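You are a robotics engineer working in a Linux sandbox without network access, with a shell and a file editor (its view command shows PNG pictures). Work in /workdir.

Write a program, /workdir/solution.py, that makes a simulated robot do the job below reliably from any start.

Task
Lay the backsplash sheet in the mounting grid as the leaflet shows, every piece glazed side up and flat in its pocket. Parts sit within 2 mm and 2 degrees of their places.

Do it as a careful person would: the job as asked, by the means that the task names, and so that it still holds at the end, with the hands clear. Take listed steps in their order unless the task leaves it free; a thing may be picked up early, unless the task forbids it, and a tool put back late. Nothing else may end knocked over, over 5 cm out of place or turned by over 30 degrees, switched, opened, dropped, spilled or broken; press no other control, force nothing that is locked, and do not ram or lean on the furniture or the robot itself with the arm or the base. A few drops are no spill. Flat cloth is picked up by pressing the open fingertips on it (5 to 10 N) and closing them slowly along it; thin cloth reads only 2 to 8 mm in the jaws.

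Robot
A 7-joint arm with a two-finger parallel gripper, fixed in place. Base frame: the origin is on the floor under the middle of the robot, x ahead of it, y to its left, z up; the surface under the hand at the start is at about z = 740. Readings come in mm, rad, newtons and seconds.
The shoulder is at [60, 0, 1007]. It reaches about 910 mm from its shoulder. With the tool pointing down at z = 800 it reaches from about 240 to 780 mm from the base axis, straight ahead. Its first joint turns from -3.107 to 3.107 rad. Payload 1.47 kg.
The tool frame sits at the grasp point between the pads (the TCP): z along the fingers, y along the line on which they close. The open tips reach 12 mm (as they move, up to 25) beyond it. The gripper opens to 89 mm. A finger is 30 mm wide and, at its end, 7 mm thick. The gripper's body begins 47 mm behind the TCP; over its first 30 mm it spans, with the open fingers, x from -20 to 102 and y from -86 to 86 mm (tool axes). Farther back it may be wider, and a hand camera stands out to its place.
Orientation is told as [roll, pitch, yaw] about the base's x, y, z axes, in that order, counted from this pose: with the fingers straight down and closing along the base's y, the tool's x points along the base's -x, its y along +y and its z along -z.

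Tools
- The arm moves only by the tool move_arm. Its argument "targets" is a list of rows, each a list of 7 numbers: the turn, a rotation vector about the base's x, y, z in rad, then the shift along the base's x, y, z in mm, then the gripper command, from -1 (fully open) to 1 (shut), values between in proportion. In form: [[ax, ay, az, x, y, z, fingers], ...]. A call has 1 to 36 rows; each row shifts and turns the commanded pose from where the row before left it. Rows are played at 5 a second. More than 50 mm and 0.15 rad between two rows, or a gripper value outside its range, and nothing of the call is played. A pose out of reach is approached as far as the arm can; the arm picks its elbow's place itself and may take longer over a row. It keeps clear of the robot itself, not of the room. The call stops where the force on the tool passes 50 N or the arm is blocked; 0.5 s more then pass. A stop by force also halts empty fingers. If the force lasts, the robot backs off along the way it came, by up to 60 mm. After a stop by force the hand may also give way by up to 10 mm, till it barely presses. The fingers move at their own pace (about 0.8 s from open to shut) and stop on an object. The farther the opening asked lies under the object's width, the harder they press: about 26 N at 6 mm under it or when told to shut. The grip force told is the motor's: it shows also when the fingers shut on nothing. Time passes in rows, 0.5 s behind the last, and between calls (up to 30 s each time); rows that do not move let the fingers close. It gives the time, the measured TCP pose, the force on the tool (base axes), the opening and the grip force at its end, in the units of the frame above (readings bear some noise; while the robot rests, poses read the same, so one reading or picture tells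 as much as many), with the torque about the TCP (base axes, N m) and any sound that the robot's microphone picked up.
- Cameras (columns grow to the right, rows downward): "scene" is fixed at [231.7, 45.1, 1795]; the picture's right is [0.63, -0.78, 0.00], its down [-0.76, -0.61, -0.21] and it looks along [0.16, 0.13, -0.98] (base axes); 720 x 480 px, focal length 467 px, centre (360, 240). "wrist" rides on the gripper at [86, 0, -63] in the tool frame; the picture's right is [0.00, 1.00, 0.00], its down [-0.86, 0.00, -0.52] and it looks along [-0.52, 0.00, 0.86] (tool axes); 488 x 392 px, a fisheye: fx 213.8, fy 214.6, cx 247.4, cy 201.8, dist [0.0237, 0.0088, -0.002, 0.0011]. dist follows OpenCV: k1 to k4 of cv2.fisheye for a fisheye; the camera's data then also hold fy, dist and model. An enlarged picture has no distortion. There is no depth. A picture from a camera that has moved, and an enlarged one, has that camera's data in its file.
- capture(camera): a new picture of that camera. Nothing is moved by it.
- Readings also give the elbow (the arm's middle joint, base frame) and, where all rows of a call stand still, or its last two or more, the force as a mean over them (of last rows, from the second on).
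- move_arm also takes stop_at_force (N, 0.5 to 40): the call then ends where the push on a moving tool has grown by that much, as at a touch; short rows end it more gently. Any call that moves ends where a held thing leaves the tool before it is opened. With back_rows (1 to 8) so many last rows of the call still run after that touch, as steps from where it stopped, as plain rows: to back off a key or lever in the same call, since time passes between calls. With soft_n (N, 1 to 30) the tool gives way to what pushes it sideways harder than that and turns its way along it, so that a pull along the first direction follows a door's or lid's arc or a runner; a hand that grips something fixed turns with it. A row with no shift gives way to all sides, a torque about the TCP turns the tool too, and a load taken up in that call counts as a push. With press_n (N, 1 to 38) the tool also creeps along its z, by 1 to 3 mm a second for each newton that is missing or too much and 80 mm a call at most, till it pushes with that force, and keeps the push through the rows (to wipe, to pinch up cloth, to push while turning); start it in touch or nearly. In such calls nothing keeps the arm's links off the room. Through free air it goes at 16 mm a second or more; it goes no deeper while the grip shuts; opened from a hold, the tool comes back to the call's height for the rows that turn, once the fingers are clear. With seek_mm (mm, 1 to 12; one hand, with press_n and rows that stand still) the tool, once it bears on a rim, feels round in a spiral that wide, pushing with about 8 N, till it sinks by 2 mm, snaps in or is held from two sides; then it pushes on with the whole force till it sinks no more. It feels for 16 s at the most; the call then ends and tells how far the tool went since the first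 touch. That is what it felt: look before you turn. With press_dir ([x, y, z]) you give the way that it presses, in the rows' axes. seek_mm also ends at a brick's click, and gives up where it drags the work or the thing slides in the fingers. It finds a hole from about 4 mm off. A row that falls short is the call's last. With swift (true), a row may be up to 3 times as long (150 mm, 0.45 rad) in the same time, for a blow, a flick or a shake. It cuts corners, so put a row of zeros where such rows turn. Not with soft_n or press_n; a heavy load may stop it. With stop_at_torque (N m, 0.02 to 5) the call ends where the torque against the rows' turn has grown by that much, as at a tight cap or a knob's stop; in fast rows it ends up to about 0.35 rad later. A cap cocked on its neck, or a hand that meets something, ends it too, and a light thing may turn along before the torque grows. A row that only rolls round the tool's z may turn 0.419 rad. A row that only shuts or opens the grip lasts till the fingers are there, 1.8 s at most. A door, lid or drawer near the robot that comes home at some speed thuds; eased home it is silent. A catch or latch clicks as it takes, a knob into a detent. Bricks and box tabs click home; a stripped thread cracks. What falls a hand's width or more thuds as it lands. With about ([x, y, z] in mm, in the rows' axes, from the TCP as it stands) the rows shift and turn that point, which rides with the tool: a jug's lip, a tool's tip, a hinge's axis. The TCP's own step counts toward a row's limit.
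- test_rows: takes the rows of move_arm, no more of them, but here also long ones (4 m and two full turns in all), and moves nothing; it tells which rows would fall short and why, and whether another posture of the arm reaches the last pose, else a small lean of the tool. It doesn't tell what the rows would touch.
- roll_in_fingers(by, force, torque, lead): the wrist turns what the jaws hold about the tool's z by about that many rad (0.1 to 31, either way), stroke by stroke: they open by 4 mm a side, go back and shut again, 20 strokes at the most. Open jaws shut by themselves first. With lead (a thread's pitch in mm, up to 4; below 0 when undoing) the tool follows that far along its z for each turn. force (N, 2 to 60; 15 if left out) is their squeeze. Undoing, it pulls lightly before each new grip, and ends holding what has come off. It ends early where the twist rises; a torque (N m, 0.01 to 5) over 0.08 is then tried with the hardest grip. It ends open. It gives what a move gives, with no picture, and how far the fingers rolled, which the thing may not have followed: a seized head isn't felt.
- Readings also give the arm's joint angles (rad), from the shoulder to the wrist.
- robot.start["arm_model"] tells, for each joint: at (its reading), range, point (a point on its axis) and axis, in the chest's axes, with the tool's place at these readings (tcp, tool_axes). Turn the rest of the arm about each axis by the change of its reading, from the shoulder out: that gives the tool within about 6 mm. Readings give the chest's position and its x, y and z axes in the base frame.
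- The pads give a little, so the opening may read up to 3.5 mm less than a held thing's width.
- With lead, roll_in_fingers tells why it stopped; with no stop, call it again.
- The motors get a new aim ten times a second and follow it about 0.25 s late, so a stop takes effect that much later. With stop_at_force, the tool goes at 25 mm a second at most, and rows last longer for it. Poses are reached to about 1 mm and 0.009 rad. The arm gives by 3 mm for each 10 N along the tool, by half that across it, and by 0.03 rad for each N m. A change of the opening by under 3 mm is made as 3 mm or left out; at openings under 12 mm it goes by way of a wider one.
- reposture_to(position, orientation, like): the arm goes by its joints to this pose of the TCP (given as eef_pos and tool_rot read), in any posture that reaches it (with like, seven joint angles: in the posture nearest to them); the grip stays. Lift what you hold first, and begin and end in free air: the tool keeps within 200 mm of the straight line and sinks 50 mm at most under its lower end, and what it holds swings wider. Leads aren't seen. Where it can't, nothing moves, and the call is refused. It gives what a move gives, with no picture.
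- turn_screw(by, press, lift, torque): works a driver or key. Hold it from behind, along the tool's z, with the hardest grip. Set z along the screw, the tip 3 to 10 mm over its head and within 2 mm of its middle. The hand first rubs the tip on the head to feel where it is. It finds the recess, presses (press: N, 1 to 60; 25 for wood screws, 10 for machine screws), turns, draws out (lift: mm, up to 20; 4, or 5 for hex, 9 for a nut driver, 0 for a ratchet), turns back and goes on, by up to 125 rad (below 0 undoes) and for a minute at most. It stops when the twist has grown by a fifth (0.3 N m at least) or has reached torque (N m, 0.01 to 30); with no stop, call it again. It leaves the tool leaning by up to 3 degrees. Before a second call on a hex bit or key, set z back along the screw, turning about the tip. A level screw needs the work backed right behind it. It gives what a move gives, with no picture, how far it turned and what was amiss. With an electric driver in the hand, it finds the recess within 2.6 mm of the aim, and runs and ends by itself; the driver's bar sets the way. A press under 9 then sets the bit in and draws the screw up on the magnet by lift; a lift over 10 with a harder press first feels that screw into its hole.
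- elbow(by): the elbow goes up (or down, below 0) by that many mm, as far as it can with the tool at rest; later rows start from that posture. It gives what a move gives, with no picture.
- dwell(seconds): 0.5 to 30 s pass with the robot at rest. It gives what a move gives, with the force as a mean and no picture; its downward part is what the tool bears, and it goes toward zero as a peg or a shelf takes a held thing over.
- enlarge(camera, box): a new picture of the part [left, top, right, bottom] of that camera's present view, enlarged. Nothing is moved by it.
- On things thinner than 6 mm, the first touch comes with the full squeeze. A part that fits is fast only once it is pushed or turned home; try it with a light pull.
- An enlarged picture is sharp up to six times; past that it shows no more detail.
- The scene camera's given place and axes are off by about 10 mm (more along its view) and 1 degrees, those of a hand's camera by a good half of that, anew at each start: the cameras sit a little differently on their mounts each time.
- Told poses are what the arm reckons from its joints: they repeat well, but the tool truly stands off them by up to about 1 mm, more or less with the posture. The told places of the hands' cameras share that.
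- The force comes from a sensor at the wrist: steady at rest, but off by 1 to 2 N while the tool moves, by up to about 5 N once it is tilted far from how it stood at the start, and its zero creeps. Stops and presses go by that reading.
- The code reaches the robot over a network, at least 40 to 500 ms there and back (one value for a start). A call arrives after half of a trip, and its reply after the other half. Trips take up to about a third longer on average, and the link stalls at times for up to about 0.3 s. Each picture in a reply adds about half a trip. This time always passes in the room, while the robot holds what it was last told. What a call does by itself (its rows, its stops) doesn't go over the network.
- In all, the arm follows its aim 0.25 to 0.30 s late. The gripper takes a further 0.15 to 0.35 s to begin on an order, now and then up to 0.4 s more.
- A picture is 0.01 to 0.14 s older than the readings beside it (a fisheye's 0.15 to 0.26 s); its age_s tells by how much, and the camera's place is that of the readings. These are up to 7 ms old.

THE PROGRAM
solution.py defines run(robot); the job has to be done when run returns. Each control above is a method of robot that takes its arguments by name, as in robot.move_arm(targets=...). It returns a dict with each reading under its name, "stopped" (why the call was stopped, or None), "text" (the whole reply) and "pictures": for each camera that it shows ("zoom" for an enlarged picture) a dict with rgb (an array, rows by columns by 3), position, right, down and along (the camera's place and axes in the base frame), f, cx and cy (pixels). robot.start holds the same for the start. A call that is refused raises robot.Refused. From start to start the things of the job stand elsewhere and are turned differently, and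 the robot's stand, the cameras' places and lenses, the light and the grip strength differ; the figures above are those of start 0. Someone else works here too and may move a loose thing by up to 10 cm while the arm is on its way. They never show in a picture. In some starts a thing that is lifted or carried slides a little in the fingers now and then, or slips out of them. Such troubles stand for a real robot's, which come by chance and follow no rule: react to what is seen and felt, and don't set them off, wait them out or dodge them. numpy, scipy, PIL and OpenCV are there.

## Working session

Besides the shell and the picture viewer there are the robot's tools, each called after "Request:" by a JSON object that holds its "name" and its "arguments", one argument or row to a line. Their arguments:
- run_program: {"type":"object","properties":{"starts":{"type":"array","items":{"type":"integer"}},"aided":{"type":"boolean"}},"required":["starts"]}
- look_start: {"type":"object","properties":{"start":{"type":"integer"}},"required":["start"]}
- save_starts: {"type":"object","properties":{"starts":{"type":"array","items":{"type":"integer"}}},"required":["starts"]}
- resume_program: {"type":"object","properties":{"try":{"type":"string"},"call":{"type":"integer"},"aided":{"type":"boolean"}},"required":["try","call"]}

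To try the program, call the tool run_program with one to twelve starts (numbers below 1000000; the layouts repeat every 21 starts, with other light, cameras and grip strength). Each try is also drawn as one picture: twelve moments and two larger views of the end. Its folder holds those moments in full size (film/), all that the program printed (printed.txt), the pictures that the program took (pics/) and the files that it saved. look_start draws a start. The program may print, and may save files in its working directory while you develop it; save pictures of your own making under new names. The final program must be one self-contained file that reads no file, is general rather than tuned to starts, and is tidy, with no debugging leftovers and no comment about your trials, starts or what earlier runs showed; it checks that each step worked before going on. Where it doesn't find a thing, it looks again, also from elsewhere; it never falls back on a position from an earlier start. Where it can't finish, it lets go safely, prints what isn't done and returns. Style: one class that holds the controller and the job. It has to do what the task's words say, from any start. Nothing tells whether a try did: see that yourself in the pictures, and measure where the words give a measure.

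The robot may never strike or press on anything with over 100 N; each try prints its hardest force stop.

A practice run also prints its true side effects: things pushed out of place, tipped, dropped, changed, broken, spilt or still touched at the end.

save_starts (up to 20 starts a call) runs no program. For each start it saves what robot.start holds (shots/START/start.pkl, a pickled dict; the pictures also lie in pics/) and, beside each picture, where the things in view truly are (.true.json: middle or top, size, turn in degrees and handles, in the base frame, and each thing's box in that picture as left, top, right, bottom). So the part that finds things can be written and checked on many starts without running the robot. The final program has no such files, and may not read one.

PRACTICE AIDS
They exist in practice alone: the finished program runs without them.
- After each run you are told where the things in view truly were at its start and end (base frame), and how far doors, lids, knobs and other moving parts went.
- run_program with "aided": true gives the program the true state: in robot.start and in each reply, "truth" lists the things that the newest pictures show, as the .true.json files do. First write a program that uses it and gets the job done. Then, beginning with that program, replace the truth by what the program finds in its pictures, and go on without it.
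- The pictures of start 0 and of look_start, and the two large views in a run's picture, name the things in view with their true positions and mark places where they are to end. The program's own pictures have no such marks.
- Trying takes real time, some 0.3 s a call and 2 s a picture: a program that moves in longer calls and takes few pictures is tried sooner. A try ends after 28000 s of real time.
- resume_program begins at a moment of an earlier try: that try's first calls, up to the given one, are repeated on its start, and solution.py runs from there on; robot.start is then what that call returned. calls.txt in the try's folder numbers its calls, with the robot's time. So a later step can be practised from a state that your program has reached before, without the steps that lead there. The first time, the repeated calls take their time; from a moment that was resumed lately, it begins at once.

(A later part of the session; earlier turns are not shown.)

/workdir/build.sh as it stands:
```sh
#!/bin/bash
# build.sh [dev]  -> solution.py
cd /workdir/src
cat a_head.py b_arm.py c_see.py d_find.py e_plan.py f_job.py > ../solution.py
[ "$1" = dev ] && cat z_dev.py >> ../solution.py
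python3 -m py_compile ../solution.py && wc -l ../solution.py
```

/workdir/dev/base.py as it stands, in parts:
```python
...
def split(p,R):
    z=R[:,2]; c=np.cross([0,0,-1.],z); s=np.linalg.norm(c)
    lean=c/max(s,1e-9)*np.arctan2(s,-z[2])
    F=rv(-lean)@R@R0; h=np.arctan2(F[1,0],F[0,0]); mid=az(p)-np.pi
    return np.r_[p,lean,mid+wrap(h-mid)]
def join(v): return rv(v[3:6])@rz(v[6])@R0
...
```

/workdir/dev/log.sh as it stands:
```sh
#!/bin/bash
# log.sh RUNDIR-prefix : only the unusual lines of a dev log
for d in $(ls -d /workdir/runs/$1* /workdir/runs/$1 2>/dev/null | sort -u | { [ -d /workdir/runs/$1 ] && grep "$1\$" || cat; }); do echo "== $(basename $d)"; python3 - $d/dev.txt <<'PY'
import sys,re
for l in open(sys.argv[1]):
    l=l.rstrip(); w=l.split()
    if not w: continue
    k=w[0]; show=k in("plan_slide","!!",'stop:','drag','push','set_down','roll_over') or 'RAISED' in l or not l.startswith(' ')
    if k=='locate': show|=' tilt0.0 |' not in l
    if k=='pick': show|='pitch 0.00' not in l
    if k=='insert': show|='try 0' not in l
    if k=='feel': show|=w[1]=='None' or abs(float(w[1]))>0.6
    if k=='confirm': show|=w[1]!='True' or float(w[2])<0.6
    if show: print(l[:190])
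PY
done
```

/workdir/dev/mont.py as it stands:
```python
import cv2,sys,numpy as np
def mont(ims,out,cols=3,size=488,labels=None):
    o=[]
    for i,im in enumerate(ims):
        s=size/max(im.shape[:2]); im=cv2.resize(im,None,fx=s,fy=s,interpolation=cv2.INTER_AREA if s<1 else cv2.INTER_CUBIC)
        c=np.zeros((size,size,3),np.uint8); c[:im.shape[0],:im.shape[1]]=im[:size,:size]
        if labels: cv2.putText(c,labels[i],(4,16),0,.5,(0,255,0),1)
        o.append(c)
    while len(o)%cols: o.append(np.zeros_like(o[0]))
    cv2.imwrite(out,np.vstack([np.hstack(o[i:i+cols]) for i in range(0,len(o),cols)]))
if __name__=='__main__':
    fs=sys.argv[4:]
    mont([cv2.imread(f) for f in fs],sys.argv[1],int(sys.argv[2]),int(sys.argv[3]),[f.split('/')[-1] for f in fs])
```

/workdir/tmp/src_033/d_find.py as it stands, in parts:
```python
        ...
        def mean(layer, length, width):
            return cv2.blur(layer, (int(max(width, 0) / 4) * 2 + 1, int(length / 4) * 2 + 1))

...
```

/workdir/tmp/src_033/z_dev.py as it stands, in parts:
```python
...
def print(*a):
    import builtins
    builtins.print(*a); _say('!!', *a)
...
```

View /workdir/tmp/m.png

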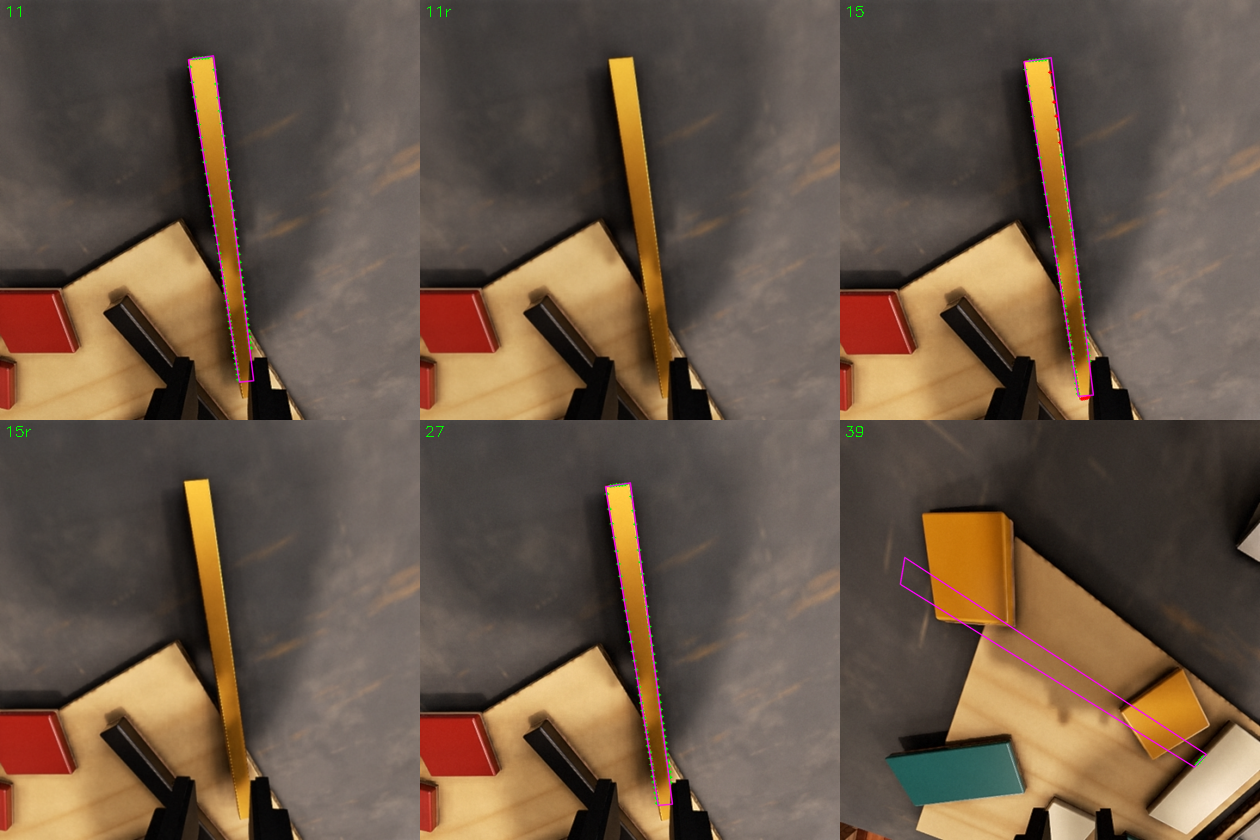

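```bash
cd /workdir && dev/log.sh 035_start42 | sed 's/| free.*\(#[0-9]*\)/\1/' | cut -c1-170 | head -40; echo; dev/log.sh 035_start46 | sed 's/| free.*\(#[0-9]*\)/\1/' | cut -c1-170
```

```text
== 035_start42
   locate RAISED the trim piece isn't where it was seen [ 471.19 -234.17  757.81] yaw174.9 tilt1.0 0.25 751.80 0.25 #15
!! Looking again: the trim piece isn't where it was seen
   locate RAISED the trim piece isn't where it was seen [ 494.75 -219.74  754.  ] yaw175.0 tilt3.6 0.54 739.80 0.49 751.80 0.53 #21
!! Looking again: the trim piece isn't where it was seen
   feel 4.00 #32
   drag [ 8.87  3.87 -0.  ] #34
   feel 4.60 #34
   feel -0.90 #36
   drag [ 9.33  0.71 -0.  ] #36
   feel 4.90 #36
   drag [-4.33  7.09 -0.  ] #38
   feel 4.40 #38
   feel -1.70 #40
   drag [-9.35  0.33 -0.  ] #40
   feel 2.00 #40
   confirm False None #41
!! Looking again: the trim piece didn't go into its pocket
   locate trim [628.31 156.36 773.73] yaw92.6 tilt9.7 #45
   locate trim [628.37 160.17 759.05] yaw92.9 tilt11.4 #48
   plan_slide [-0. -0.  6.] [638.45 147.74 762.84] yaw92.9 tilt0.0 #48
   stop: stopped in row 4: the force on the tool passed its limit at 50 N (the  [618.2 162.5 788.1] [-0.1 -0.1  0.3]
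   drag [ 10.07 -12.43   0.  ] #48
   insert [ 0.09 -0.11 -8.16 -0.11 -0.49 -0.02] False 8.18 try 1 #133
!! The sheet is laid.

== 035_start46
   feel 1.30 #19
   feel 1.62 #21
   drag [ 7.34 -3.74  0.  ] #21
   feel 1.20 #21
   insert RAISED the liner piece has slipped out [592.4 327.3 806. ] #27
!! Looking again: the liner piece has slipped out
   feel 1.20 #38
   locate teal [132.38 525.26 756.85] yaw145.4 tilt17.7 #54
   locate teal [132.26 525.43 757.01] yaw145.4 tilt17.3 #56
   locate teal [132.15 525.33 756.8 ] yaw145.4 tilt16.8 #57
   locate red [652.84 351.56 755.97] yaw148.7 tilt18.6 #84
   locate red [652.79 351.31 756.02] yaw148.7 tilt16.4 #86
   plan_slide [ 5.2 15.   5. ] [631.87 339.53 759.74] yaw148.7 tilt0.0 #86
   drag [-20.91 -11.78   0.  ] #86
   feel 0.90 #92
!! Looking again: no loose red piece is in sight
   feel 0.90 #102
   locate amber [341.47 678.34 763.9 ] yaw14.3 tilt5.1 #104
   pick [-0.  -1.6 20.7] pitch 4.01 open 48.00 27.50 [-1.09  1.37 20.97] #108
   feel 5.00 #111
   drag [-6.16 -8.5  -0.  ] #113
   feel 5.00 #113
   drag [-6.91 -8.01 -0.  ] #115
   feel 4.70 #115
   drag [-7.19 -8.27 -0.  ] #117
   feel 4.80 #117
   drag [-7.28 -8.46 -0.  ] #119
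   feel 4.70 #119
   confirm False None #120
!! Looking again: the amber piece didn't go into its pocket
   locate amber [552.98 405.52 763.92] yaw47.5 tilt8.1 #127
   stop: stopped in row 2: the held thing left the tool; the commanded pose is  [554.3 403.1 792.5] [0.6 0.2 0.6]
   pick RAISED stopped in row 2: the held thing left the tool; the commanded pose is now the measured one [554.3 403.1 792.5] #127
!! Looking again: stopped in row 2: the held thing left the tool; the commanded pose is now the measured one
   locate amber [552.01 407.01 764.34] yaw137.7 tilt8.6 #134
   pick RAISED the jaws missed the amber piece [552.3 406.8 793.3] #134
!! Looking again: the jaws missed the amber piece
   feel 4.90 #140
   feel -0.79 #142
   drag [-7.78 -8.37 -0.  ] #142
   feel 4.60 #142
   drag [-7.59 -8.3  -0.  ] #144
   feel 4.60 #144
   drag [-7.98 -8.14 -0.  ] #146
   feel 4.90 #146
   drag [-7.67 -8.27 -0.  ] #148
   feel 4.80 #148
   confirm False None #149
!! Looking again: the amber piece didn't go into its pocket
   locate amber [553.38 405.95 764.33] yaw47.5 tilt8.2 #156
   stop: stopped in row 2: the held thing left the tool; the commanded pose is  [552.2 405.7 792.9] [ 1.1 -0.1  0.4]
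   pick RAISED stopped in row 2: the held thing left the tool; the commanded pose is now the measured one [552.2 405.7 792.9] #156
!! Looking again: stopped in row 2: the held thing left the tool; the commanded pose is now the measured one
   locate amber [552.53 406.16 764.27] yaw137.2 tilt9.0 #163
   pick RAISED the jaws missed the amber piece [551.5 406.5 792.8] #163
!! Looking again: the jaws missed the amber piece
   feel 5.00 #169
   drag [-8.2  -8.32 -0.  ] #171
   feel 4.40 #171
   feel -0.71 #173
   drag [-7.78 -8.2  -0.  ] #173
   feel 5.00 #173
   drag [-7.5  -8.55 -0.  ] #175
   feel 4.90 #175
   feel -0.77 #177
   drag [-7.54 -8.41 -0.  ] #177
   feel 4.70 #177
   confirm False None #178
!! Looking again: the amber piece didn't go into its pocket
   locate amber [553.11 406.67 764.41] yaw137.5 tilt8.4 #185
   pick RAISED the jaws missed the amber piece [552.  407.3 793.1] #185
!! Looking again: the jaws missed the amber piece
   locate amber [552.78 405.64 764.36] yaw136.6 tilt9.0 #192
   pick RAISED the jaws missed the amber piece [553.  405.  792.9] #192
!! Looking again: the jaws missed the amber piece
   feel 4.90 #198
   feel -0.87 #200
   drag [-8.49 -8.08 -0.  ] #200
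   feel 0.80 #200
   locate amber [291.76 747.09 759.56] yaw97.0 tilt17.1 #202
   locate amber [291.68 747.   759.26] yaw97.1 tilt17.1 #204
   plan_slide [-14.24  15.     5.  ] [258.28 674.31 759.74] yaw97.1 tilt0.0 #204
   feel -3.25 #204
   drag [-33.4  -72.69   0.  ] #204
!! The sheet is laid.
```

```bash
cd /workdir && sed -n 12,75p runs/035_start42/dev.txt | cut -c1-200; python3 dev/show.py 035_start42 4 340 11 15 21 27 29 30 33 35 37 39 41 45
```

```text
   learn_bench 739.84 #11
   locate trim [ 470.83 -234.11  757.93] yaw175.0 tilt0.0 | free [ 473.25 -234.16  753.89] yaw174.9 tilt4.3 1.00 751.80 1.00 #12
   locate trim [ 470.91 -234.09  757.89] yaw174.9 tilt0.0 | free [ 471.06 -234.16  757.89] yaw174.9 tilt0.8 0.98 751.80 0.98 #14
   locate RAISED the trim piece isn't where it was seen [ 471.19 -234.17  757.81] yaw174.9 tilt1.0 0.25 751.80 0.25 #15
!! Looking again: the trim piece isn't where it was seen
   track_grid [ 0.45 -0.25  0.   -0.   -0.   -0.04] 1.00 #18
   find_pieces trim* trim 0.21 liner 0.30 0.17 0.15 0.15 teal 0.94 0.84 0.83 cream 0.92 0.86 0.41 0.29 red 0.97 0.96 amber 0.97 0.93 #18
   locate trim [ 495.58 -218.43  745.8 ] yaw174.2 tilt0.0 | free [ 493.26 -218.82  752.18] yaw174.0 tilt5.5 0.85 739.80 0.84 751.80 0.84 #19
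   locate RAISED the trim piece isn't where it was seen [ 494.75 -219.74  754.  ] yaw175.0 tilt3.6 0.54 739.80 0.49 751.80 0.53 #21
!! Looking again: the trim piece isn't where it was seen
   track_grid [-0.02  0.11  0.   -0.   -0.   -0.  ] 1.00 #24
   find_pieces trim* trim 0.77 0.15 liner 0.54 0.24 0.21 0.19 teal 0.93 0.91 0.85 cream 0.93 0.92 0.62 0.18 red 0.94 0.90 amber 0.94 0.94 #24
   locate trim [ 446.96 -215.44  757.92] yaw174.4 tilt0.0 | free [ 450.39 -215.59  752.04] yaw174.5 tilt6.2 1.00 739.80 0.75 751.80 1.00 #25
   locate trim [ 446.82 -215.58  757.86] yaw174.4 tilt0.0 | free [ 446.96 -215.55  757.85] yaw174.4 tilt0.5 1.00 751.80 1.00 #27
   locate trim [ 446.72 -215.54  757.93] yaw174.4 tilt0.0 | free [ 446.83 -215.57  758.08] yaw174.4 tilt0.3 0.99 751.80 1.00 #28
   settle True [-1.83  0.29  0.16] [ 1.55 -0.04  0.16] [-0.27  0.82 -0.26  0.11 -0.23  0.16]
   check_hold [-0.22  0.16 -0.24] 0.94 in hand [-14.4   -0.13  27.17] #29
   pick [-15.     0.    26.92] pitch 0.00 open 12.20 20.70 [-14.4   -0.13  27.17] #29
   track_grid [-2.14 -0.56 -0.   -0.    0.   -0.71] 0.88 #30
   check_hold [ 0.09 -0.02  0.  ] 0.65 [ 0.24 -6.76  0.01] 0.65 [ 0.34 -8.15  4.69] 0.55 in hand [-14.64   0.34  33.93] #31
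   track_grid [-0.01  0.04 -0.   -0.    0.    0.03] 0.86 #32
   settle True  [ 0.05 -0.33  0.27  0.29 -0.11 -0.04]
   insert [-0.42 -1.06  0.27  0.29 -0.11 -0.04] False -0.50 try 0 #32
   feel 4.00 #32
   track_grid [ 1.39  0.87  0.   -0.   -0.    0.63] 0.99 #34
   feel -0.21 #34
   drag [ 8.87  3.87 -0.  ] #34
   feel 4.60 #34
   track_grid [-0.55 -0.33  0.   -0.   -0.   -0.  ] 0.98 #36
   feel -0.90 #36
   drag [ 9.33  0.71 -0.  ] #36
   feel 4.90 #36
   track_grid [ 0.17  0.28  0.   -0.   -0.    0.02] 0.95 #38
   feel -0.45 #38
   drag [-4.33  7.09 -0.  ] #38
   feel 4.40 #38
   track_grid [-0.24 -0.23  0.   -0.   -0.    0.04] 1.00 #40
   feel -1.70 #40
   drag [-9.35  0.33 -0.  ] #40
   feel 2.00 #40
   confirm False None #41
!! Looking again: the trim piece didn't go into its pocket
   track_grid [ 0.68  0.25  0.   -0.    0.    0.07] 1.00 #44
   find_pieces trim* trim 0.19 0.13 0.12 0.11 liner 0.34 0.17 0.12 0.12 teal 0.92 0.87 0.81 cream 0.94 0.80 0.62 0.24 red 0.97 0.92 amber 0.93 0.90 #44
   locate trim [628.31 156.36 773.73] yaw92.6 tilt9.7 | free [628.31 156.36 773.73] yaw92.6 tilt9.7 0.88 #45
   locate trim [628.65 159.32 762.76] yaw92.6 tilt0.0 | free [628.13 159.96 759.04] yaw92.9 tilt8.5 1.00 756.80 0.91 751.84 0.85 #47
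   locate trim [628.37 160.17 759.05] yaw92.9 tilt11.4 | free [628.37 160.17 759.05] yaw92.9 tilt11.4 0.92 756.80 0.68 751.84 0.63 #48
   plan_slide [-0. -0.  6.] [638.45 147.74 762.84] yaw92.9 tilt0.0 #48
   feel 0.41 #48
   stop: stopped in row 4: the force on the tool passed its limit at 50 N (the  [618.2 162.5 788.1] [-0.1 -0.1  0.3]
   drag [ 10.07 -12.43   0.  ] #48
   locate trim [629.87 160.15 757.89] yaw92.8 tilt0.0 | free [630.09 156.75 764.29] yaw92.8 tilt5.9 0.99 751.84 0.95 756.80 0.74 751.80 0.95 #49
   locate trim [629.85 160.13 757.88] yaw92.9 tilt0.0 | free [629.87 160.03 758.11] yaw92.9 tilt1.4 1.00 756.80 0.82 751.84 1.00 #51
   feel 0.00 #51
   confirm True 1.00 #52
   fill ===== trim t 271.80 [ 0.    0.29 -0.16 -1.27] #52
   locate liner [ 475.68 -188.22  759.86] yaw174.7 tilt0.0 | free [ 477.9  -188.42  756.43] yaw174.7 tilt4.4 0.96 751.80 0.92 #53
   shows_back False 0.25 -0.13 -0.11 #55
   shows_back False 0.30 -0.25 -0.15 #55
   locate liner [ 475.53 -188.32  759.88] yaw174.8 tilt0.0 | free [ 475.57 -188.29  760.51] yaw174.8 tilt1.0 0.98 751.80 0.99 #55
   locate liner [ 475.49 -188.6   759.94] yaw174.8 tilt0.0 | free [ 475.56 -188.43  760.46] yaw174.8 tilt1.2 0.98 751.80 0.95 #56
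   settle True [-0.62 -0.14  0.67] [-0.6  -0.05  0.33 -0.11 -0.11  0.01]
   check_hold [-0.21  0.22 -0.22] 0.90 in hand [ 0.86 -0.55 21.44] #57
   pick [ 0.    0.   21.99] pitch 0.00 open 16.00 20.90 [ 0.86 -0.55 21.44] #57
```

View /workdir/tmp/m.png

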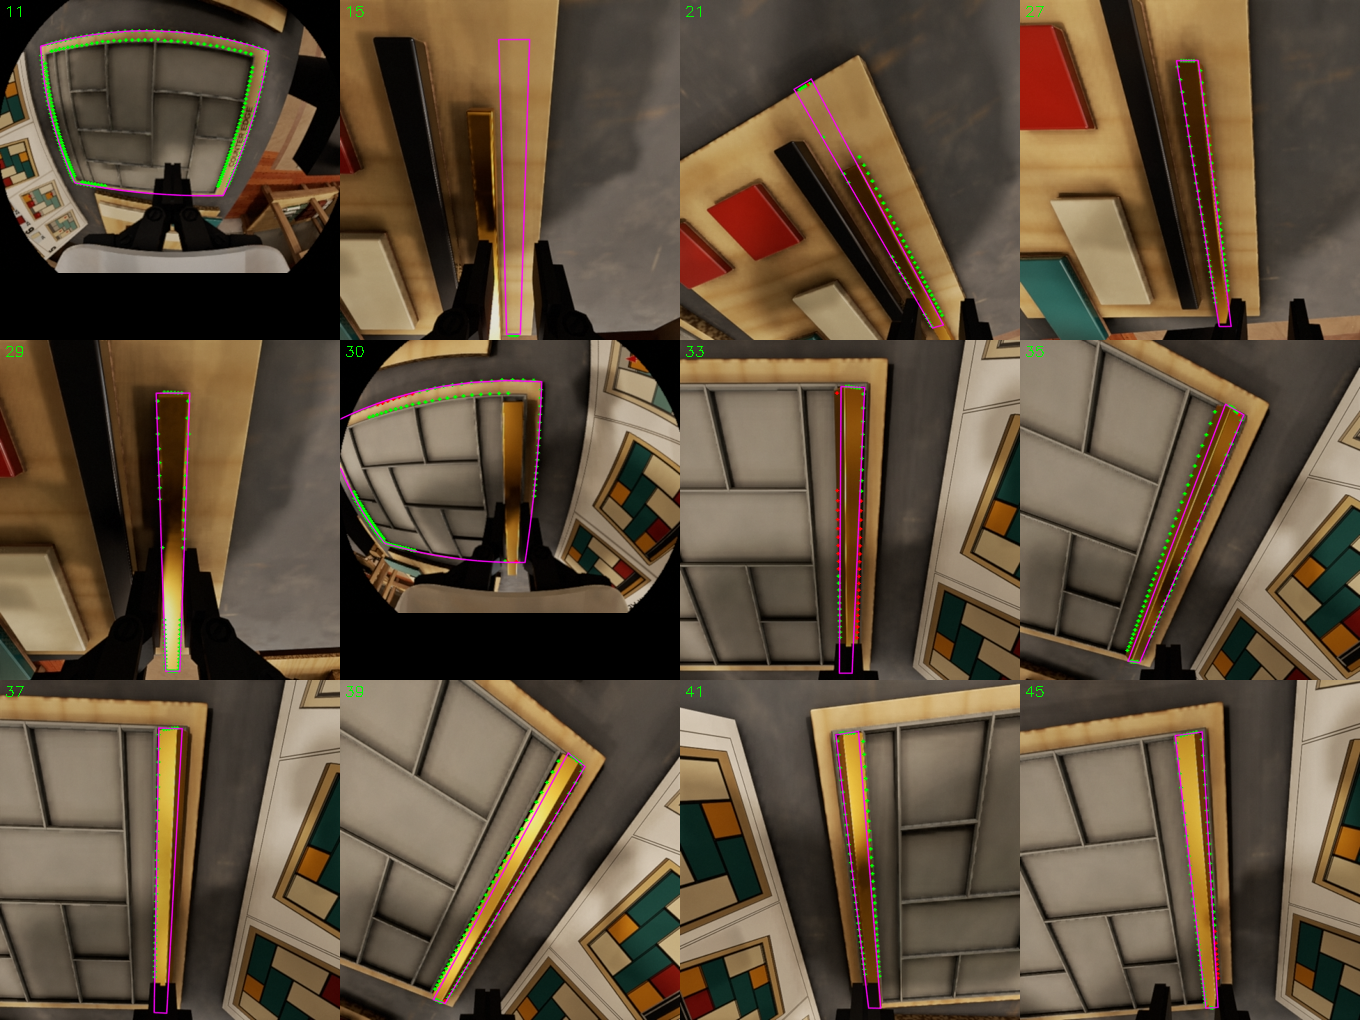

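```bash
cd /workdir && python3 dev/show.py 035_start42 2 700 30 31 32 34 && cp tmp/m.png tmp/m1.png; grep -n "amber" runs/035_start46/dev.txt | head -5; sed -n '/locate amber \[341/,/confirm False/p' runs/035_start46/dev.txt | cut -c1-200 | head -40; python3 dev/show.py 035_start46 3 450 108 110 112r 112 114 127
```

```text
7:   find_pieces trim* trim 0.65 liner 0.74 0.21 0.21 0.20 teal 0.90 0.89 0.43 cream 0.98 0.95 0.92 red 0.95 0.78 0.13 0.13 amber 0.91 0.80 #8
42:   find_pieces trim* liner 0.59 0.27 0.21 0.19 teal 0.90 0.34 0.26 cream 0.97 0.95 0.74 red 0.83 amber 0.91 0.80 #30
158:   find_pieces trim* red 0.96 0.27 0.27 0.25 amber 0.92 0.80 #96
172:   locate amber [341.47 678.34 763.9 ] yaw14.3 tilt5.1 | free [341.47 678.34 763.9 ] yaw14.3 tilt5.1 1.00 #104
173:   locate amber [340.82 678.29 759.81] yaw13.9 tilt0.0 | free [341.19 678.4  761.97] yaw13.9 tilt2.4 1.00 754.70 1.00 #106
   locate amber [341.47 678.34 763.9 ] yaw14.3 tilt5.1 | free [341.47 678.34 763.9 ] yaw14.3 tilt5.1 1.00 #104
   locate amber [340.82 678.29 759.81] yaw13.9 tilt0.0 | free [341.19 678.4  761.97] yaw13.9 tilt2.4 1.00 754.70 1.00 #106
   locate amber [340.79 677.8  759.8 ] yaw14.0 tilt0.0 | free [340.89 678.32 761.59] yaw13.9 tilt0.2 1.00 754.70 0.88 #107
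   settle True  [-0.67 -0.77 -0.25 -0.29  0.06  0.08]
   check_hold [-1.88  0.    0.03] 0.85 in hand [-1.09  1.37 20.97] #108
   pick [-0.  -1.6 20.7] pitch 4.01 open 48.00 27.50 [-1.09  1.37 20.97] #108
   track_grid [ 0.05  0.49 -0.    0.    0.   -0.26] 1.00 #109
   check_hold [1.99 0.01 0.01] 0.49 [ 0.15 -1.42  0.03] 0.79 [ 2.19 -0.66 -2.35] 0.58 in hand [-1.04  1.15 22.4 ] #110
   track_grid [-0.14 -0.03 -0.    0.    0.    0.  ] 1.00 #111
   settle True [0.97 0.06 0.62] [ 0.16 -0.16 -0.45  0.12  0.17 -0.26]
   insert [ 0.64 -0.16 -7.32  0.06  0.12 -0.26] False 6.99 try 0 #111
   feel 5.00 #111
   track_grid [ 0.88  0.95 -0.    0.   -0.   -0.09] 1.00 #113
   feel -0.52 #113
   drag [-6.16 -8.5  -0.  ] #113
   feel 5.00 #113
   track_grid [ 0.14  0.67 -0.    0.   -0.    0.27] 1.00 #115
   feel -0.60 #115
   drag [-6.91 -8.01 -0.  ] #115
   feel 4.70 #115
   track_grid [-0.18 -0.08 -0.    0.   -0.   -0.17] 0.98 #117
   feel -0.09 #117
   drag [-7.19 -8.27 -0.  ] #117
   feel 4.80 #117
   track_grid [ 0.3  -0.06 -0.    0.   -0.   -0.02] 0.99 #119
   feel -0.34 #119
   drag [-7.28 -8.46 -0.  ] #119
   feel 4.70 #119
   confirm False None #120
```

View /workdir/tmp/m1.png

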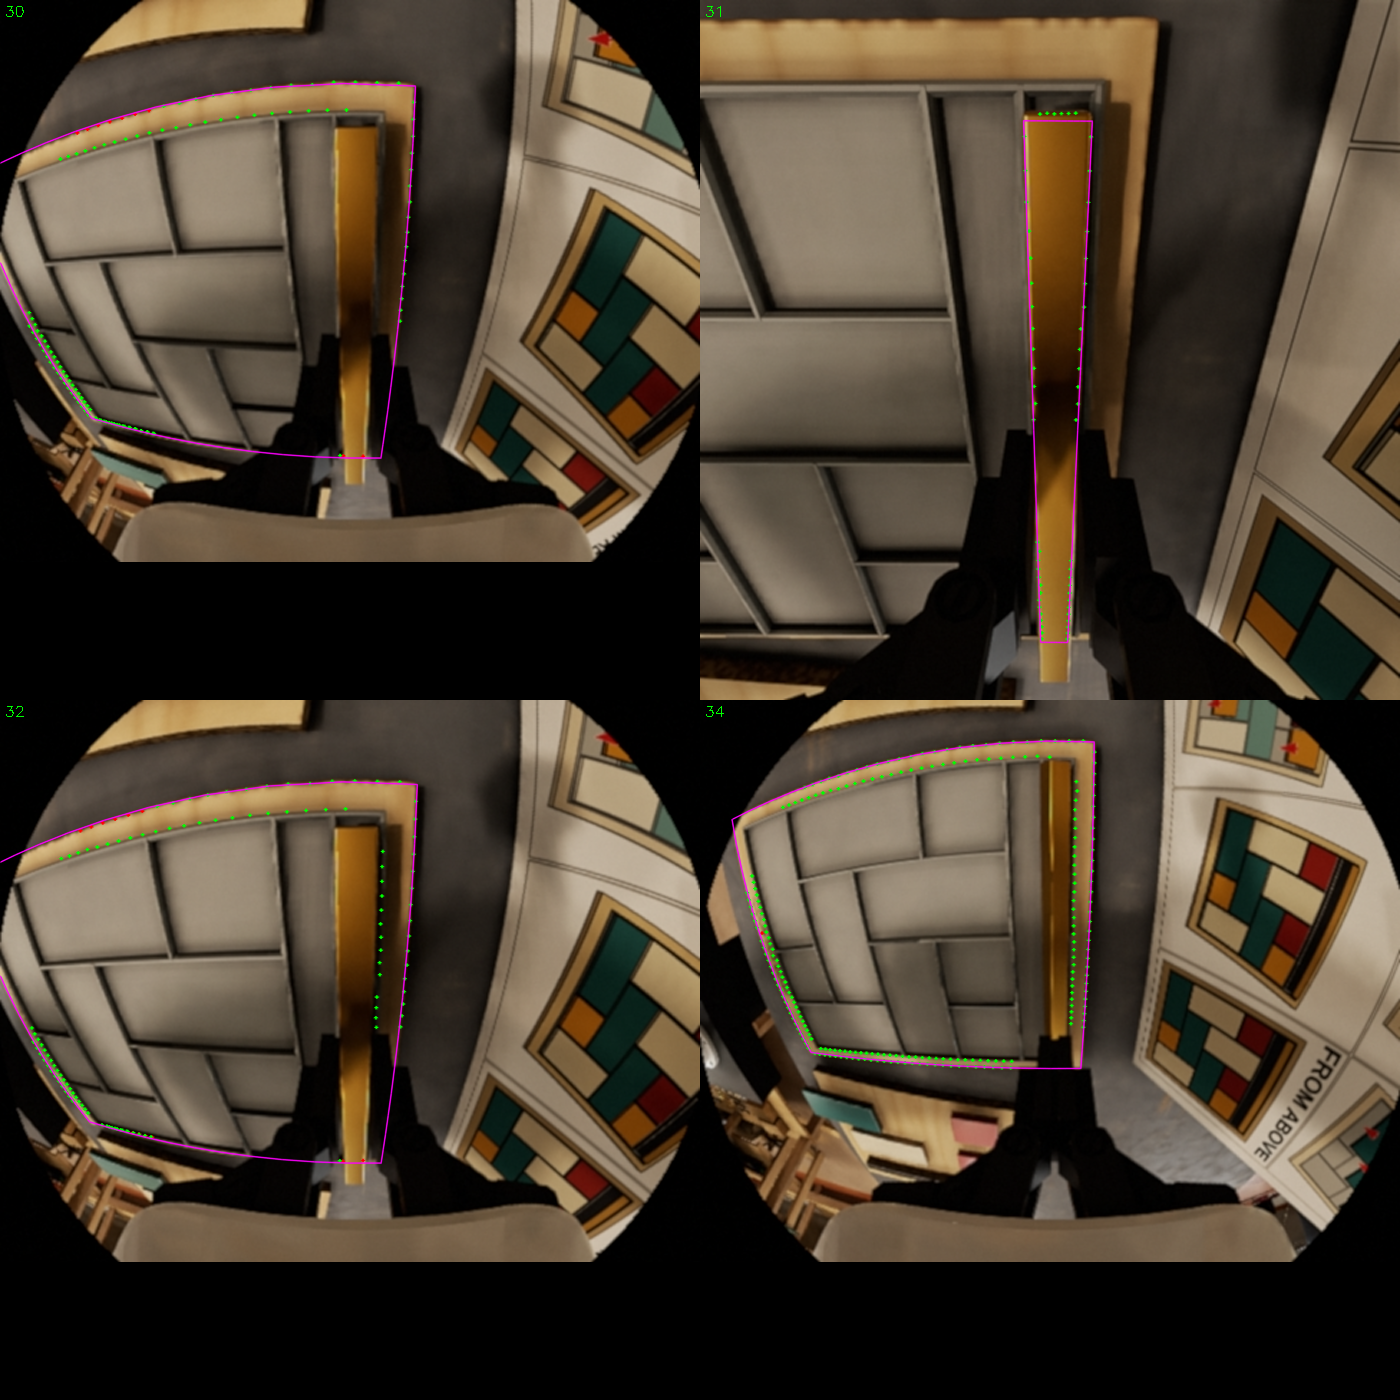

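View /workdir/tmp/m.png

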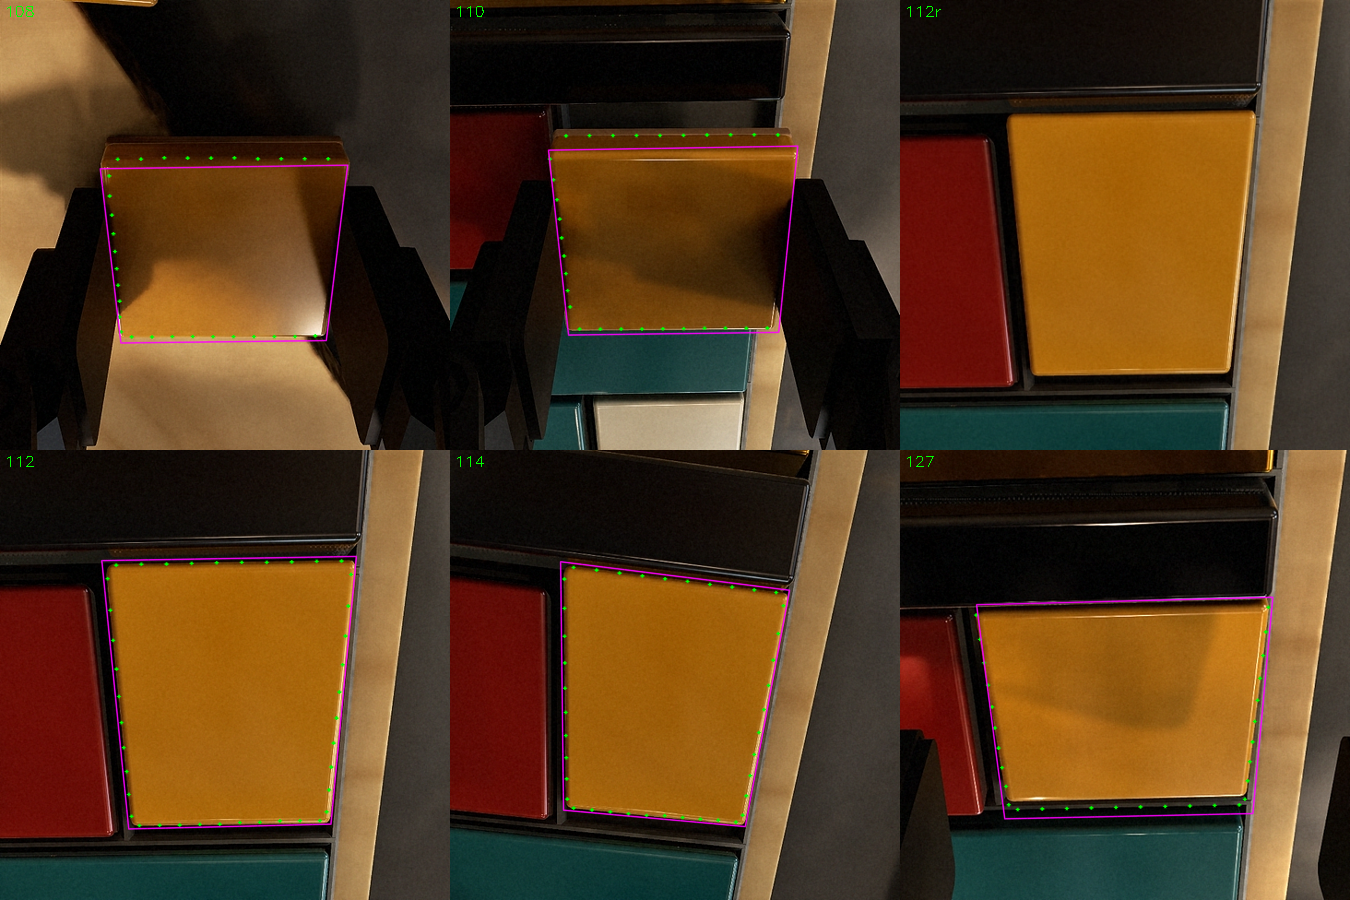

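```bash
cd /workdir && cat dev/exp.py; sed -n '/locate amber \[552.98/,/jaws missed/p' runs/035_start46/dev.txt | cut -c1-220 | head -16; grep -n "press_n" runs/035_start46/calls.txt | cut -c1-160 | head -12; grep -h -i "hardest" runs/035_*/printed.txt runs/035_*/*.txt 2>/dev/null | head; ls runs/035_start46
```

```text
"""exp.py RUN 'filled indices expr' SNIPPET : solution.py = dev build + saved state of RUN + snippet (uses j)"""
import sys,pickle,os,subprocess,numpy as np
d=pickle.load(open(f'/workdir/runs/{sys.argv[1]}/log.pkl','rb'))
f=[f for e in d['log'] for f in e['fits']][-1]
subprocess.run(['/workdir/build.sh','dev'])
st=dict(mount=f['mount'].tolist(),cast=f['cast'].tolist(),grid=d['grid'].tolist(),table=float(d['table']),
        leaflet=[(a.tolist(),list(map(float,b))) for a,b in d['leaflet']],boards=[(a.tolist(),list(map(float,b))) for a,b in d['boards']])
body=''.join('        '+l for l in open(sys.argv[3]))
open('/workdir/solution.py','a').write(f'''
def run(robot):
    S={st!r}
    if "wrist" not in robot.start.get("pictures", {{}}) or "dist" not in robot.start["pictures"]["wrist"]:
        robot.start["pictures"] = robot.capture(camera="wrist")["pictures"]
    j = Dev(robot)
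    j.mount, j.cast, j.grid, j.table = np.array(S['mount']), np.array(S['cast']), np.array(S['grid']), S['table']
    j.leaflet = [(np.array(a), np.array(b)) for a, b in S['leaflet']]; j.boards = [(np.array(a), tuple(b)) for a, b in S['boards']]
    for i in {sys.argv[2]}: j.pockets[i].filled = True
    try:
{body}
    except Exception: print(_tb.format_exc())
    _pk.dump(dict(log=_LOG, grid=j.grid, table=j.table, leaflet=j.leaflet, boards=j.boards), open('log.pkl', 'wb'))
    open('dev.txt', 'w').write('\\n'.join(_OUT) + '\\n')
''')
   locate amber [552.98 405.52 763.92] yaw47.5 tilt8.1 | free [552.98 405.52 763.92] yaw47.5 tilt8.1 1.00 759.70 0.75 #127
   settle True [-0.99 -0.31  0.54] [ 0.72  0.24 -1.05] [ 0.53  0.44 -0.07  0.02 -0.06 -0.02]
   stop: stopped in row 2: the held thing left the tool; the commanded pose is  [554.3 403.1 792.5] [0.6 0.2 0.6]
   pick RAISED stopped in row 2: the held thing left the tool; the commanded pose is now the measured one [554.3 403.1 792.5] #127
!! Looking again: stopped in row 2: the held thing left the tool; the commanded pose is now the measured one
   track_grid [ 0.86  0.45  0.    0.    0.   -0.02] 1.00 #130
   find_pieces trim* amber 0.85 0.71 #130
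   locate amber [552.18 406.93 764.67] yaw137.9 tilt0.0 | free [552.14 407.02 764.99] yaw137.9 tilt8.7 1.00 759.70 1.00 #131
   locate amber [552.23 406.98 764.66] yaw137.7 tilt0.0 | free [552.18 406.92 763.84] yaw137.7 tilt7.4 1.00 759.70 1.00 #133
   locate amber [552.01 407.01 764.34] yaw137.7 tilt8.6 | free [552.01 407.01 764.34] yaw137.7 tilt8.6 1.00 759.70 0.75 #134
   settle True [-0.44  0.22  0.57] [0.2  0.33 0.23 0.22 0.16 0.3 ]
   pick RAISED the jaws missed the amber piece [552.3 406.8 793.3] #134
   locate amber [552.98 405.76 764.68] yaw136.4 tilt0.0 | free [552.98 405.9  764.83] yaw136.6 tilt9.1 1.00 759.70 1.00 #138
   locate amber [552.83 405.76 764.7 ] yaw136.1 tilt0.0 | free [552.78 405.64 763.99] yaw136.1 tilt5.8 1.00 759.70 1.00 #140
   feel 4.90 #140
   track_grid [ 0.85  0.22 -0.    0.   -0.   -0.08] 0.96 #142
calls.txt
dev.txt
film
film.png
log.pkl
pics
printed.txt
solution.py
```

```bash
cd /workdir && cat > dev/holdstats.py <<'EOF'
import re,glob,sys,numpy as np
rows=[]
for d in sorted(sum([glob.glob(f'runs/{p}_*') for p in sys.argv[1:]],[])):
    try: L=open(d+'/dev.txt').read().split('\n')
    except: continue
    cur=None
    for l in L:
        l=l.strip()
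        if l.startswith('locate') and 'RAISED' not in l: kind=l.split()[1]
        if l.startswith('check_hold') and 'RAISED' not in l:
            hs=re.findall(r'\[([^\]]*)\] (-?[\d.]+)',l.split('in hand')[0])
            hs=[(np.array(a.split(),float),float(b)) for a,b in hs]
            if len(hs)==1: cur=dict(d=d,kind=kind,pick=hs[0],n=l.split('#')[1])
            elif cur is not None: cur['hov']=hs
        if l.startswith('feel') and cur is not None and 'hov' in cur and 'RAISED' not in l:
            try: cur['feel']=float(l.split()[1])
            except: cur['feel']=np.nan
            rows.append(cur); cur=None
for k in ['trim','liner','teal','cream','red','amber']:
    R=[r for r in rows if r['kind']==k]
    p=np.array([r['pick'][0][0] for r in R]); h=np.array([r['hov'][0][0][0] for r in R]); f=np.array([r['feel'] for r in R])
    print(k,len(R),'pick x mean %.2f sd %.2f'%(p.mean(),p.std()),'hover x mean %.2f sd %.2f'%(h.mean(),h.std()),'corr %.2f'%np.corrcoef(p,h)[0,1],'bad',int((f>1.3).sum()))
for r in rows:
    if abs(r['pick'][0][0])>1.0 or r['feel']>1.3:
        print(r['d'][5:],r['kind'],'#'+r['n'],'pick %.2f (%.2f)'%(r['pick'][0][0],r['pick'][1]),' | '.join('%s %.2f'%(a,b) for a,b in r['hov']),'FEEL',r['feel'])
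EOF
python3 dev/holdstats.py 033 034 035
```

```text
trim 21 pick x mean 0.03 sd 0.21 hover x mean -0.02 sd 0.72 corr -0.08 bad 1
liner 21 pick x mean -0.01 sd 0.24 hover x mean -0.32 sd 0.71 corr -0.41 bad 2
teal 64 pick x mean -0.44 sd 0.55 hover x mean -0.07 sd 0.88 corr -0.16 bad 5
cream 59 pick x mean -0.27 sd 0.64 hover x mean 0.61 sd 1.36 corr -0.24 bad 0
red 38 pick x mean -0.03 sd 0.48 hover x mean -0.21 sd 0.96 corr -0.16 bad 1
amber 38 pick x mean -0.54 sd 1.14 hover x mean 0.48 sd 1.27 corr -0.08 bad 1
033_start10 liner #33 pick 0.01 (0.90) [0.13 0.11 0.11] 0.83 | [-0.09  2.35 -0.  ] 0.73 | [-0.9   7.66 -3.19] 0.60 FEEL 4.0
033_start10 teal #55 pick -1.07 (0.65) [1.02 0.05 0.02] 0.84 | [ 0.44 -0.18 -0.03] 0.84 | [1.27 0.17 0.06] 0.65 FEEL 0.0
033_start10 amber #115 pick -1.59 (0.82) [-0.53 -0.   -0.01] 0.58 | [0.01 0.27 0.02] 0.77 | [ 0.53 -0.28  2.86] 0.69 FEEL -0.1
033_start13 amber #104 pick -1.01 (0.74) [0.47 0.02 0.01] 0.81 | [ 0.27 -0.01  0.  ] 0.75 | [ 0.19 -0.89  2.18] 0.69 FEEL 0.2
033_start14 teal #41 pick -1.26 (0.80) [ 0.62  0.07 -0.01] 0.87 | [ 0.37  0.12 -0.04] 0.83 | [ 0.76  0.37 -0.17] 0.68 FEEL 0.3
033_start14 teal #48 pick -1.28 (0.76) [-0.7  -0.11 -0.13] 0.76 | [-0.31 -0.02 -0.07] 0.76 | [-1.38 -0.32 -0.87] 0.62 FEEL 0.3
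033_start14 amber #95 pick -1.39 (0.71) [ 0.05 -0.04  0.03] 0.95 | [-0.14 -0.3   0.03] 0.89 | [ 0.04 -0.86  2.65] 0.73 FEEL 0.5
033_start14 amber #109 pick -1.30 (0.65) [ 0.81 -0.08  0.02] 0.91 | [ 0.07 -0.65  0.01] 0.82 | [ 0.56 -0.98  2.15] 0.79 FEEL 0.4
033_start15 teal #46 pick -1.57 (0.64) [1.01 0.11 0.04] 0.85 | [ 0.35 -0.06 -0.05] 0.86 | [1.71 0.42 0.16] 0.63 FEEL 0.2
033_start15 amber #101 pick -1.77 (0.76) [-0.15 -0.06  0.03] 0.91 | [-0.14 -0.16  0.05] 0.84 | [-0.18 -0.78  2.26] 0.69 FEEL 0.0
033_start17 liner #25 pick -0.01 (0.94) [-0.18  0.12  0.08] 0.82 | [-0.21  0.54 -0.03] 0.85 | [-0.51  1.14 -0.47] 0.74 FEEL 4.3
033_start17 teal #34 pick -0.19 (0.84) [-0.33  0.11  0.02] 0.83 | [-0.11  0.29  0.04] 0.80 | [-0.16  0.23  0.03] 0.69 FEEL 3.0
033_start17 teal #48 pick -0.93 (0.68) [ 1.28 -0.02  0.01] 0.69 | [ 0.38 -0.48 -0.04] 0.76 | [ 1.29 -0.02  0.14] 0.52 FEEL 9.7
033_start17 teal #70 pick 0.37 (0.82) [-0.08  0.01  0.05] 0.90 | [-0.01  0.07  0.04] 0.86 | [ 0.01 -0.04  0.21] 0.73 FEEL 9.7
033_start17 teal #96 pick -0.86 (0.76) [ 1.65  0.01 -0.02] 0.70 | [ 0.47 -0.58 -0.07] 0.77 | [ 1.61 -0.03 -0.14] 0.51 FEEL 19.8
034_start17 teal #39 pick -1.03 (0.59) [-0.2   0.11  0.11] 0.85 | [0.05 0.28 0.1 ] 0.82 | [0.48 0.3  0.37] 0.65 FEEL -0.4
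034_start17 cream #67 pick -1.14 (0.71) [0.35 0.14 0.09] 0.87 | [0.27 0.21 0.02] 0.83 | [-1.09  0.02 -0.58] 0.63 FEEL -0.4
034_start17 amber #90 pick 2.18 (0.53) [0.32 0.01 0.02] 0.82 | [0.02 0.24 0.01] 0.80 | [-0.09 -0.35  1.99] 0.70 FEEL -0.4
034_start17 amber #100 pick -1.73 (0.61) [ 0.96 -0.05 -0.02] 0.85 | [ 0.19 -0.34  0.02] 0.51 | [ 1.63 -0.14 -1.87] 0.60 FEEL -0.2
034_start22 teal #32 pick -1.16 (0.80) [0.46 0.15 0.06] 0.95 | [0.28 0.19 0.  ] 0.91 | [1.   0.35 0.24] 0.72 FEEL 0.2
034_start22 teal #39 pick -1.63 (0.80) [0.63 0.02 0.05] 0.84 | [ 0.24 -0.1  -0.  ] 0.82 | [ 0.68 -0.22  0.41] 0.68 FEEL 0.1
034_start38 teal #38 pick -0.61 (0.85) [-0.37  0.15  0.17] 0.87 | [0.14 0.58 0.11] 0.83 | [0.35 0.35 0.6 ] 0.69 FEEL 2.0
034_start38 amber #108 pick -2.07 (0.78) [-0.27 -0.03  0.04] 0.88 | [-0.15 -0.02  0.05] 0.86 | [-0.4  -1.05  2.97] 0.70 FEEL -0.6
034_start40 amber #90 pick 1.39 (0.79) [-0.22 -0.07  0.03] 0.83 | [ 0.19 -0.5   0.04] 0.83 | [-1.05  0.25  0.91] 0.67 FEEL 0.0
034_start40 amber #100 pick -1.01 (0.67) [1.45 0.08 0.02] 0.78 | [ 0.36 -0.45 -0.03] 0.60 | [2.32 0.39 1.02] 0.59 FEEL 0.2
035_start42 trim #29 pick -0.22 (0.94) [ 0.09 -0.02  0.  ] 0.65 | [ 0.24 -6.76  0.01] 0.65 | [ 0.34 -8.15  4.69] 0.55 FEEL 4.0
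035_start42 teal #64 pick 1.30 (0.76) [-0.79  0.13 -0.07] 0.80 | [-0.39  0.04  0.02] 0.78 | [-1.4   0.39 -0.26] 0.58 FEEL 0.0
035_start42 cream #92 pick 1.37 (0.81) [ 0.89 -0.07  0.12] 0.81 | [-0.14  0.38 -0.01] 0.82 | [-1.3   0.58 -0.61] 0.61 FEEL -0.1
035_start42 cream #99 pick 1.25 (0.80) [-0.66  0.14 -0.11] 0.85 | [-0.36  0.11 -0.02] 0.82 | [-2.46  0.47 -1.06] 0.56 FEEL 0.1
035_start42 amber #127 pick -1.60 (0.62) [ 0.16 -0.02  0.02] 0.99 | [-0.02 -0.17  0.02] 0.95 | [ 0.2  -0.5   1.65] 0.79 FEEL -0.1
035_start44 teal #39 pick -1.08 (0.83) [0.26 0.23 0.11] 0.86 | [0.37 0.48 0.01] 0.82 | [1.11 0.64 0.21] 0.64 FEEL 0.1
035_start44 cream #55 pick -1.01 (0.85) [1.2  0.05 0.07] 0.84 | [ 0.51 -0.17 -0.01] 0.86 | [1.42 0.03 0.29] 0.66 FEEL 0.1
035_start44 cream #62 pick -1.44 (0.77) [1.43 0.05 0.07] 0.83 | [ 0.54 -0.28 -0.03] 0.84 | [1.71 0.09 0.25] 0.63 FEEL -0.1
035_start44 cream #69 pick -1.19 (0.83) [0.93 0.11 0.1 ] 0.85 | [ 0.38 -0.02 -0.  ] 0.87 | [1.49 0.21 0.4 ] 0.65 FEEL 0.0
035_start44 amber #93 pick -1.33 (0.77) [ 0.01 -0.02  0.03] 0.85 | [-0.13 -0.19  0.04] 0.84 | [ 0.21 -0.56  2.18] 0.66 FEEL 0.1
035_start44 amber #101 pick -1.42 (0.64) [ 0.19 -0.01  0.01] 0.78 | [-0.08 -0.13 -0.01] 0.54 | [ 2.39 -1.52 -3.9 ] 0.46 FEEL 0.0
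035_start45 teal #32 pick -1.33 (0.78) [0.05 0.2  0.06] 0.87 | [0.24 0.49 0.01] 0.80 | [0.73 0.6  0.18] 0.65 FEEL -0.1
035_start45 cream #65 pick -1.20 (0.83) [0.43 0.16 0.12] 0.91 | [0.28 0.2  0.05] 0.86 | [1.01 0.29 0.35] 0.70 FEEL -0.1
035_start45 amber #100 pick 1.93 (0.70) [-0.3  -0.05  0.03] 0.93 | [ 0.02 -0.33  0.03] 0.87 | [-0.38 -0.58  1.94] 0.72 FEEL -0.1
035_start45 amber #107 pick -1.70 (0.69) [-0.59 -0.02 -0.01] 0.63 | [-0.03  0.07  0.03] 0.92 | [ 0.55 -0.28  2.04] 0.76 FEEL 0.0
035_start46 red #99 pick -1.19 (0.88) [-0.4   0.08  0.02] 0.82 | [ 0.04  0.44 -0.01] 0.80 | [ 0.27  0.68 -0.18] 0.66 FEEL 0.9
035_start46 amber #108 pick -1.88 (0.85) [1.99 0.01 0.01] 0.49 | [ 0.15 -1.42  0.03] 0.79 | [ 2.19 -0.66 -2.35] 0.58 FEEL 5.0
035_start46 amber #207 pick -1.04 (0.67) [0.31 0.07 0.03] 0.70 | [ 0.19  0.22 -0.01] 0.49 | [ 0.78 -0.39  2.53] 0.77 FEEL -0.1
035_start48 amber #98 pick 1.22 (0.88) [-0.32  0.06  0.02] 0.95 | [-0.2   0.07  0.  ] 0.91 | [ 0.17 -1.07  2.34] 0.82 FEEL 0.1
035_start48 amber #108 pick -1.11 (0.61) [ 0.15 -0.07  0.03] 0.99 | [0.25 0.14 0.  ] 0.90 | [ 0.05 -0.91  2.39] 0.83 FEEL 0.1
035_start49 cream #75 pick -1.57 (0.70) [0.77 0.17 0.1 ] 0.86 | [ 0.41  0.15 -0.  ] 0.84 | [1.4  0.36 0.32] 0.64 FEEL 0.3
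035_start49 amber #96 pick -1.05 (0.62) [ 0.87  0.1  -0.02] 0.78 | [ 0.24 -0.05  0.03] 0.56 | [ 0.91 -0.54 -2.04] 0.68 FEEL 0.5
035_start49 amber #106 pick -1.14 (0.88) [-0.34 -0.01  0.03] 0.97 | [-0.04  0.17  0.03] 0.92 | [ 0.14 -0.43  2.28] 0.82 FEEL 0.0
035_start51 cream #63 pick -1.05 (0.80) [0.96 0.04 0.05] 0.88 | [ 0.17 -0.38  0.02] 0.89 | [1.43 0.23 0.21] 0.65 FEEL 0.1
035_start51 amber #99 pick 1.72 (0.84) [-0.02  0.09  0.02] 0.97 | [-0.21  0.32  0.  ] 0.91 | [ 0.01 -0.69  2.26] 0.83 FEEL 0.2
035_start51 amber #106 pick -1.46 (0.88) [ 0.03  0.12 -0.  ] 0.67 | [0.28 0.52 0.03] 0.58 | [ 0.81 -0.28 -2.77] 0.77 FEEL 0.1
035_start53 teal #45 pick -1.27 (0.77) [-0.49 -0.09 -0.08] 0.87 | [-0.34 -0.11 -0.04] 0.84 | [-0.84 -0.25 -0.2 ] 0.68 FEEL -0.2
035_start53 cream #65 pick -1.60 (0.84) [ 3.69 -0.05  0.02] 0.19 | [ 0.42 -4.05 -0.14] 0.87 | [ 2.45 -3.28  0.4 ] 0.59 FEEL 0.0
035_start53 red #85 pick 0.10 (0.64) [-0.53 -0.07  0.02] 0.66 | [ 0.31 -0.84  0.05] 0.68 | [ 0.9  -2.    2.39] 0.56 FEEL 3.9
035_start53 amber #134 pick -1.71 (0.74) [ 0.71  0.08 -0.02] 0.84 | [ 0.36 -0.05  0.  ] 0.82 | [ 0.19 -1.22 -2.5 ] 0.82 FEEL -0.0
```

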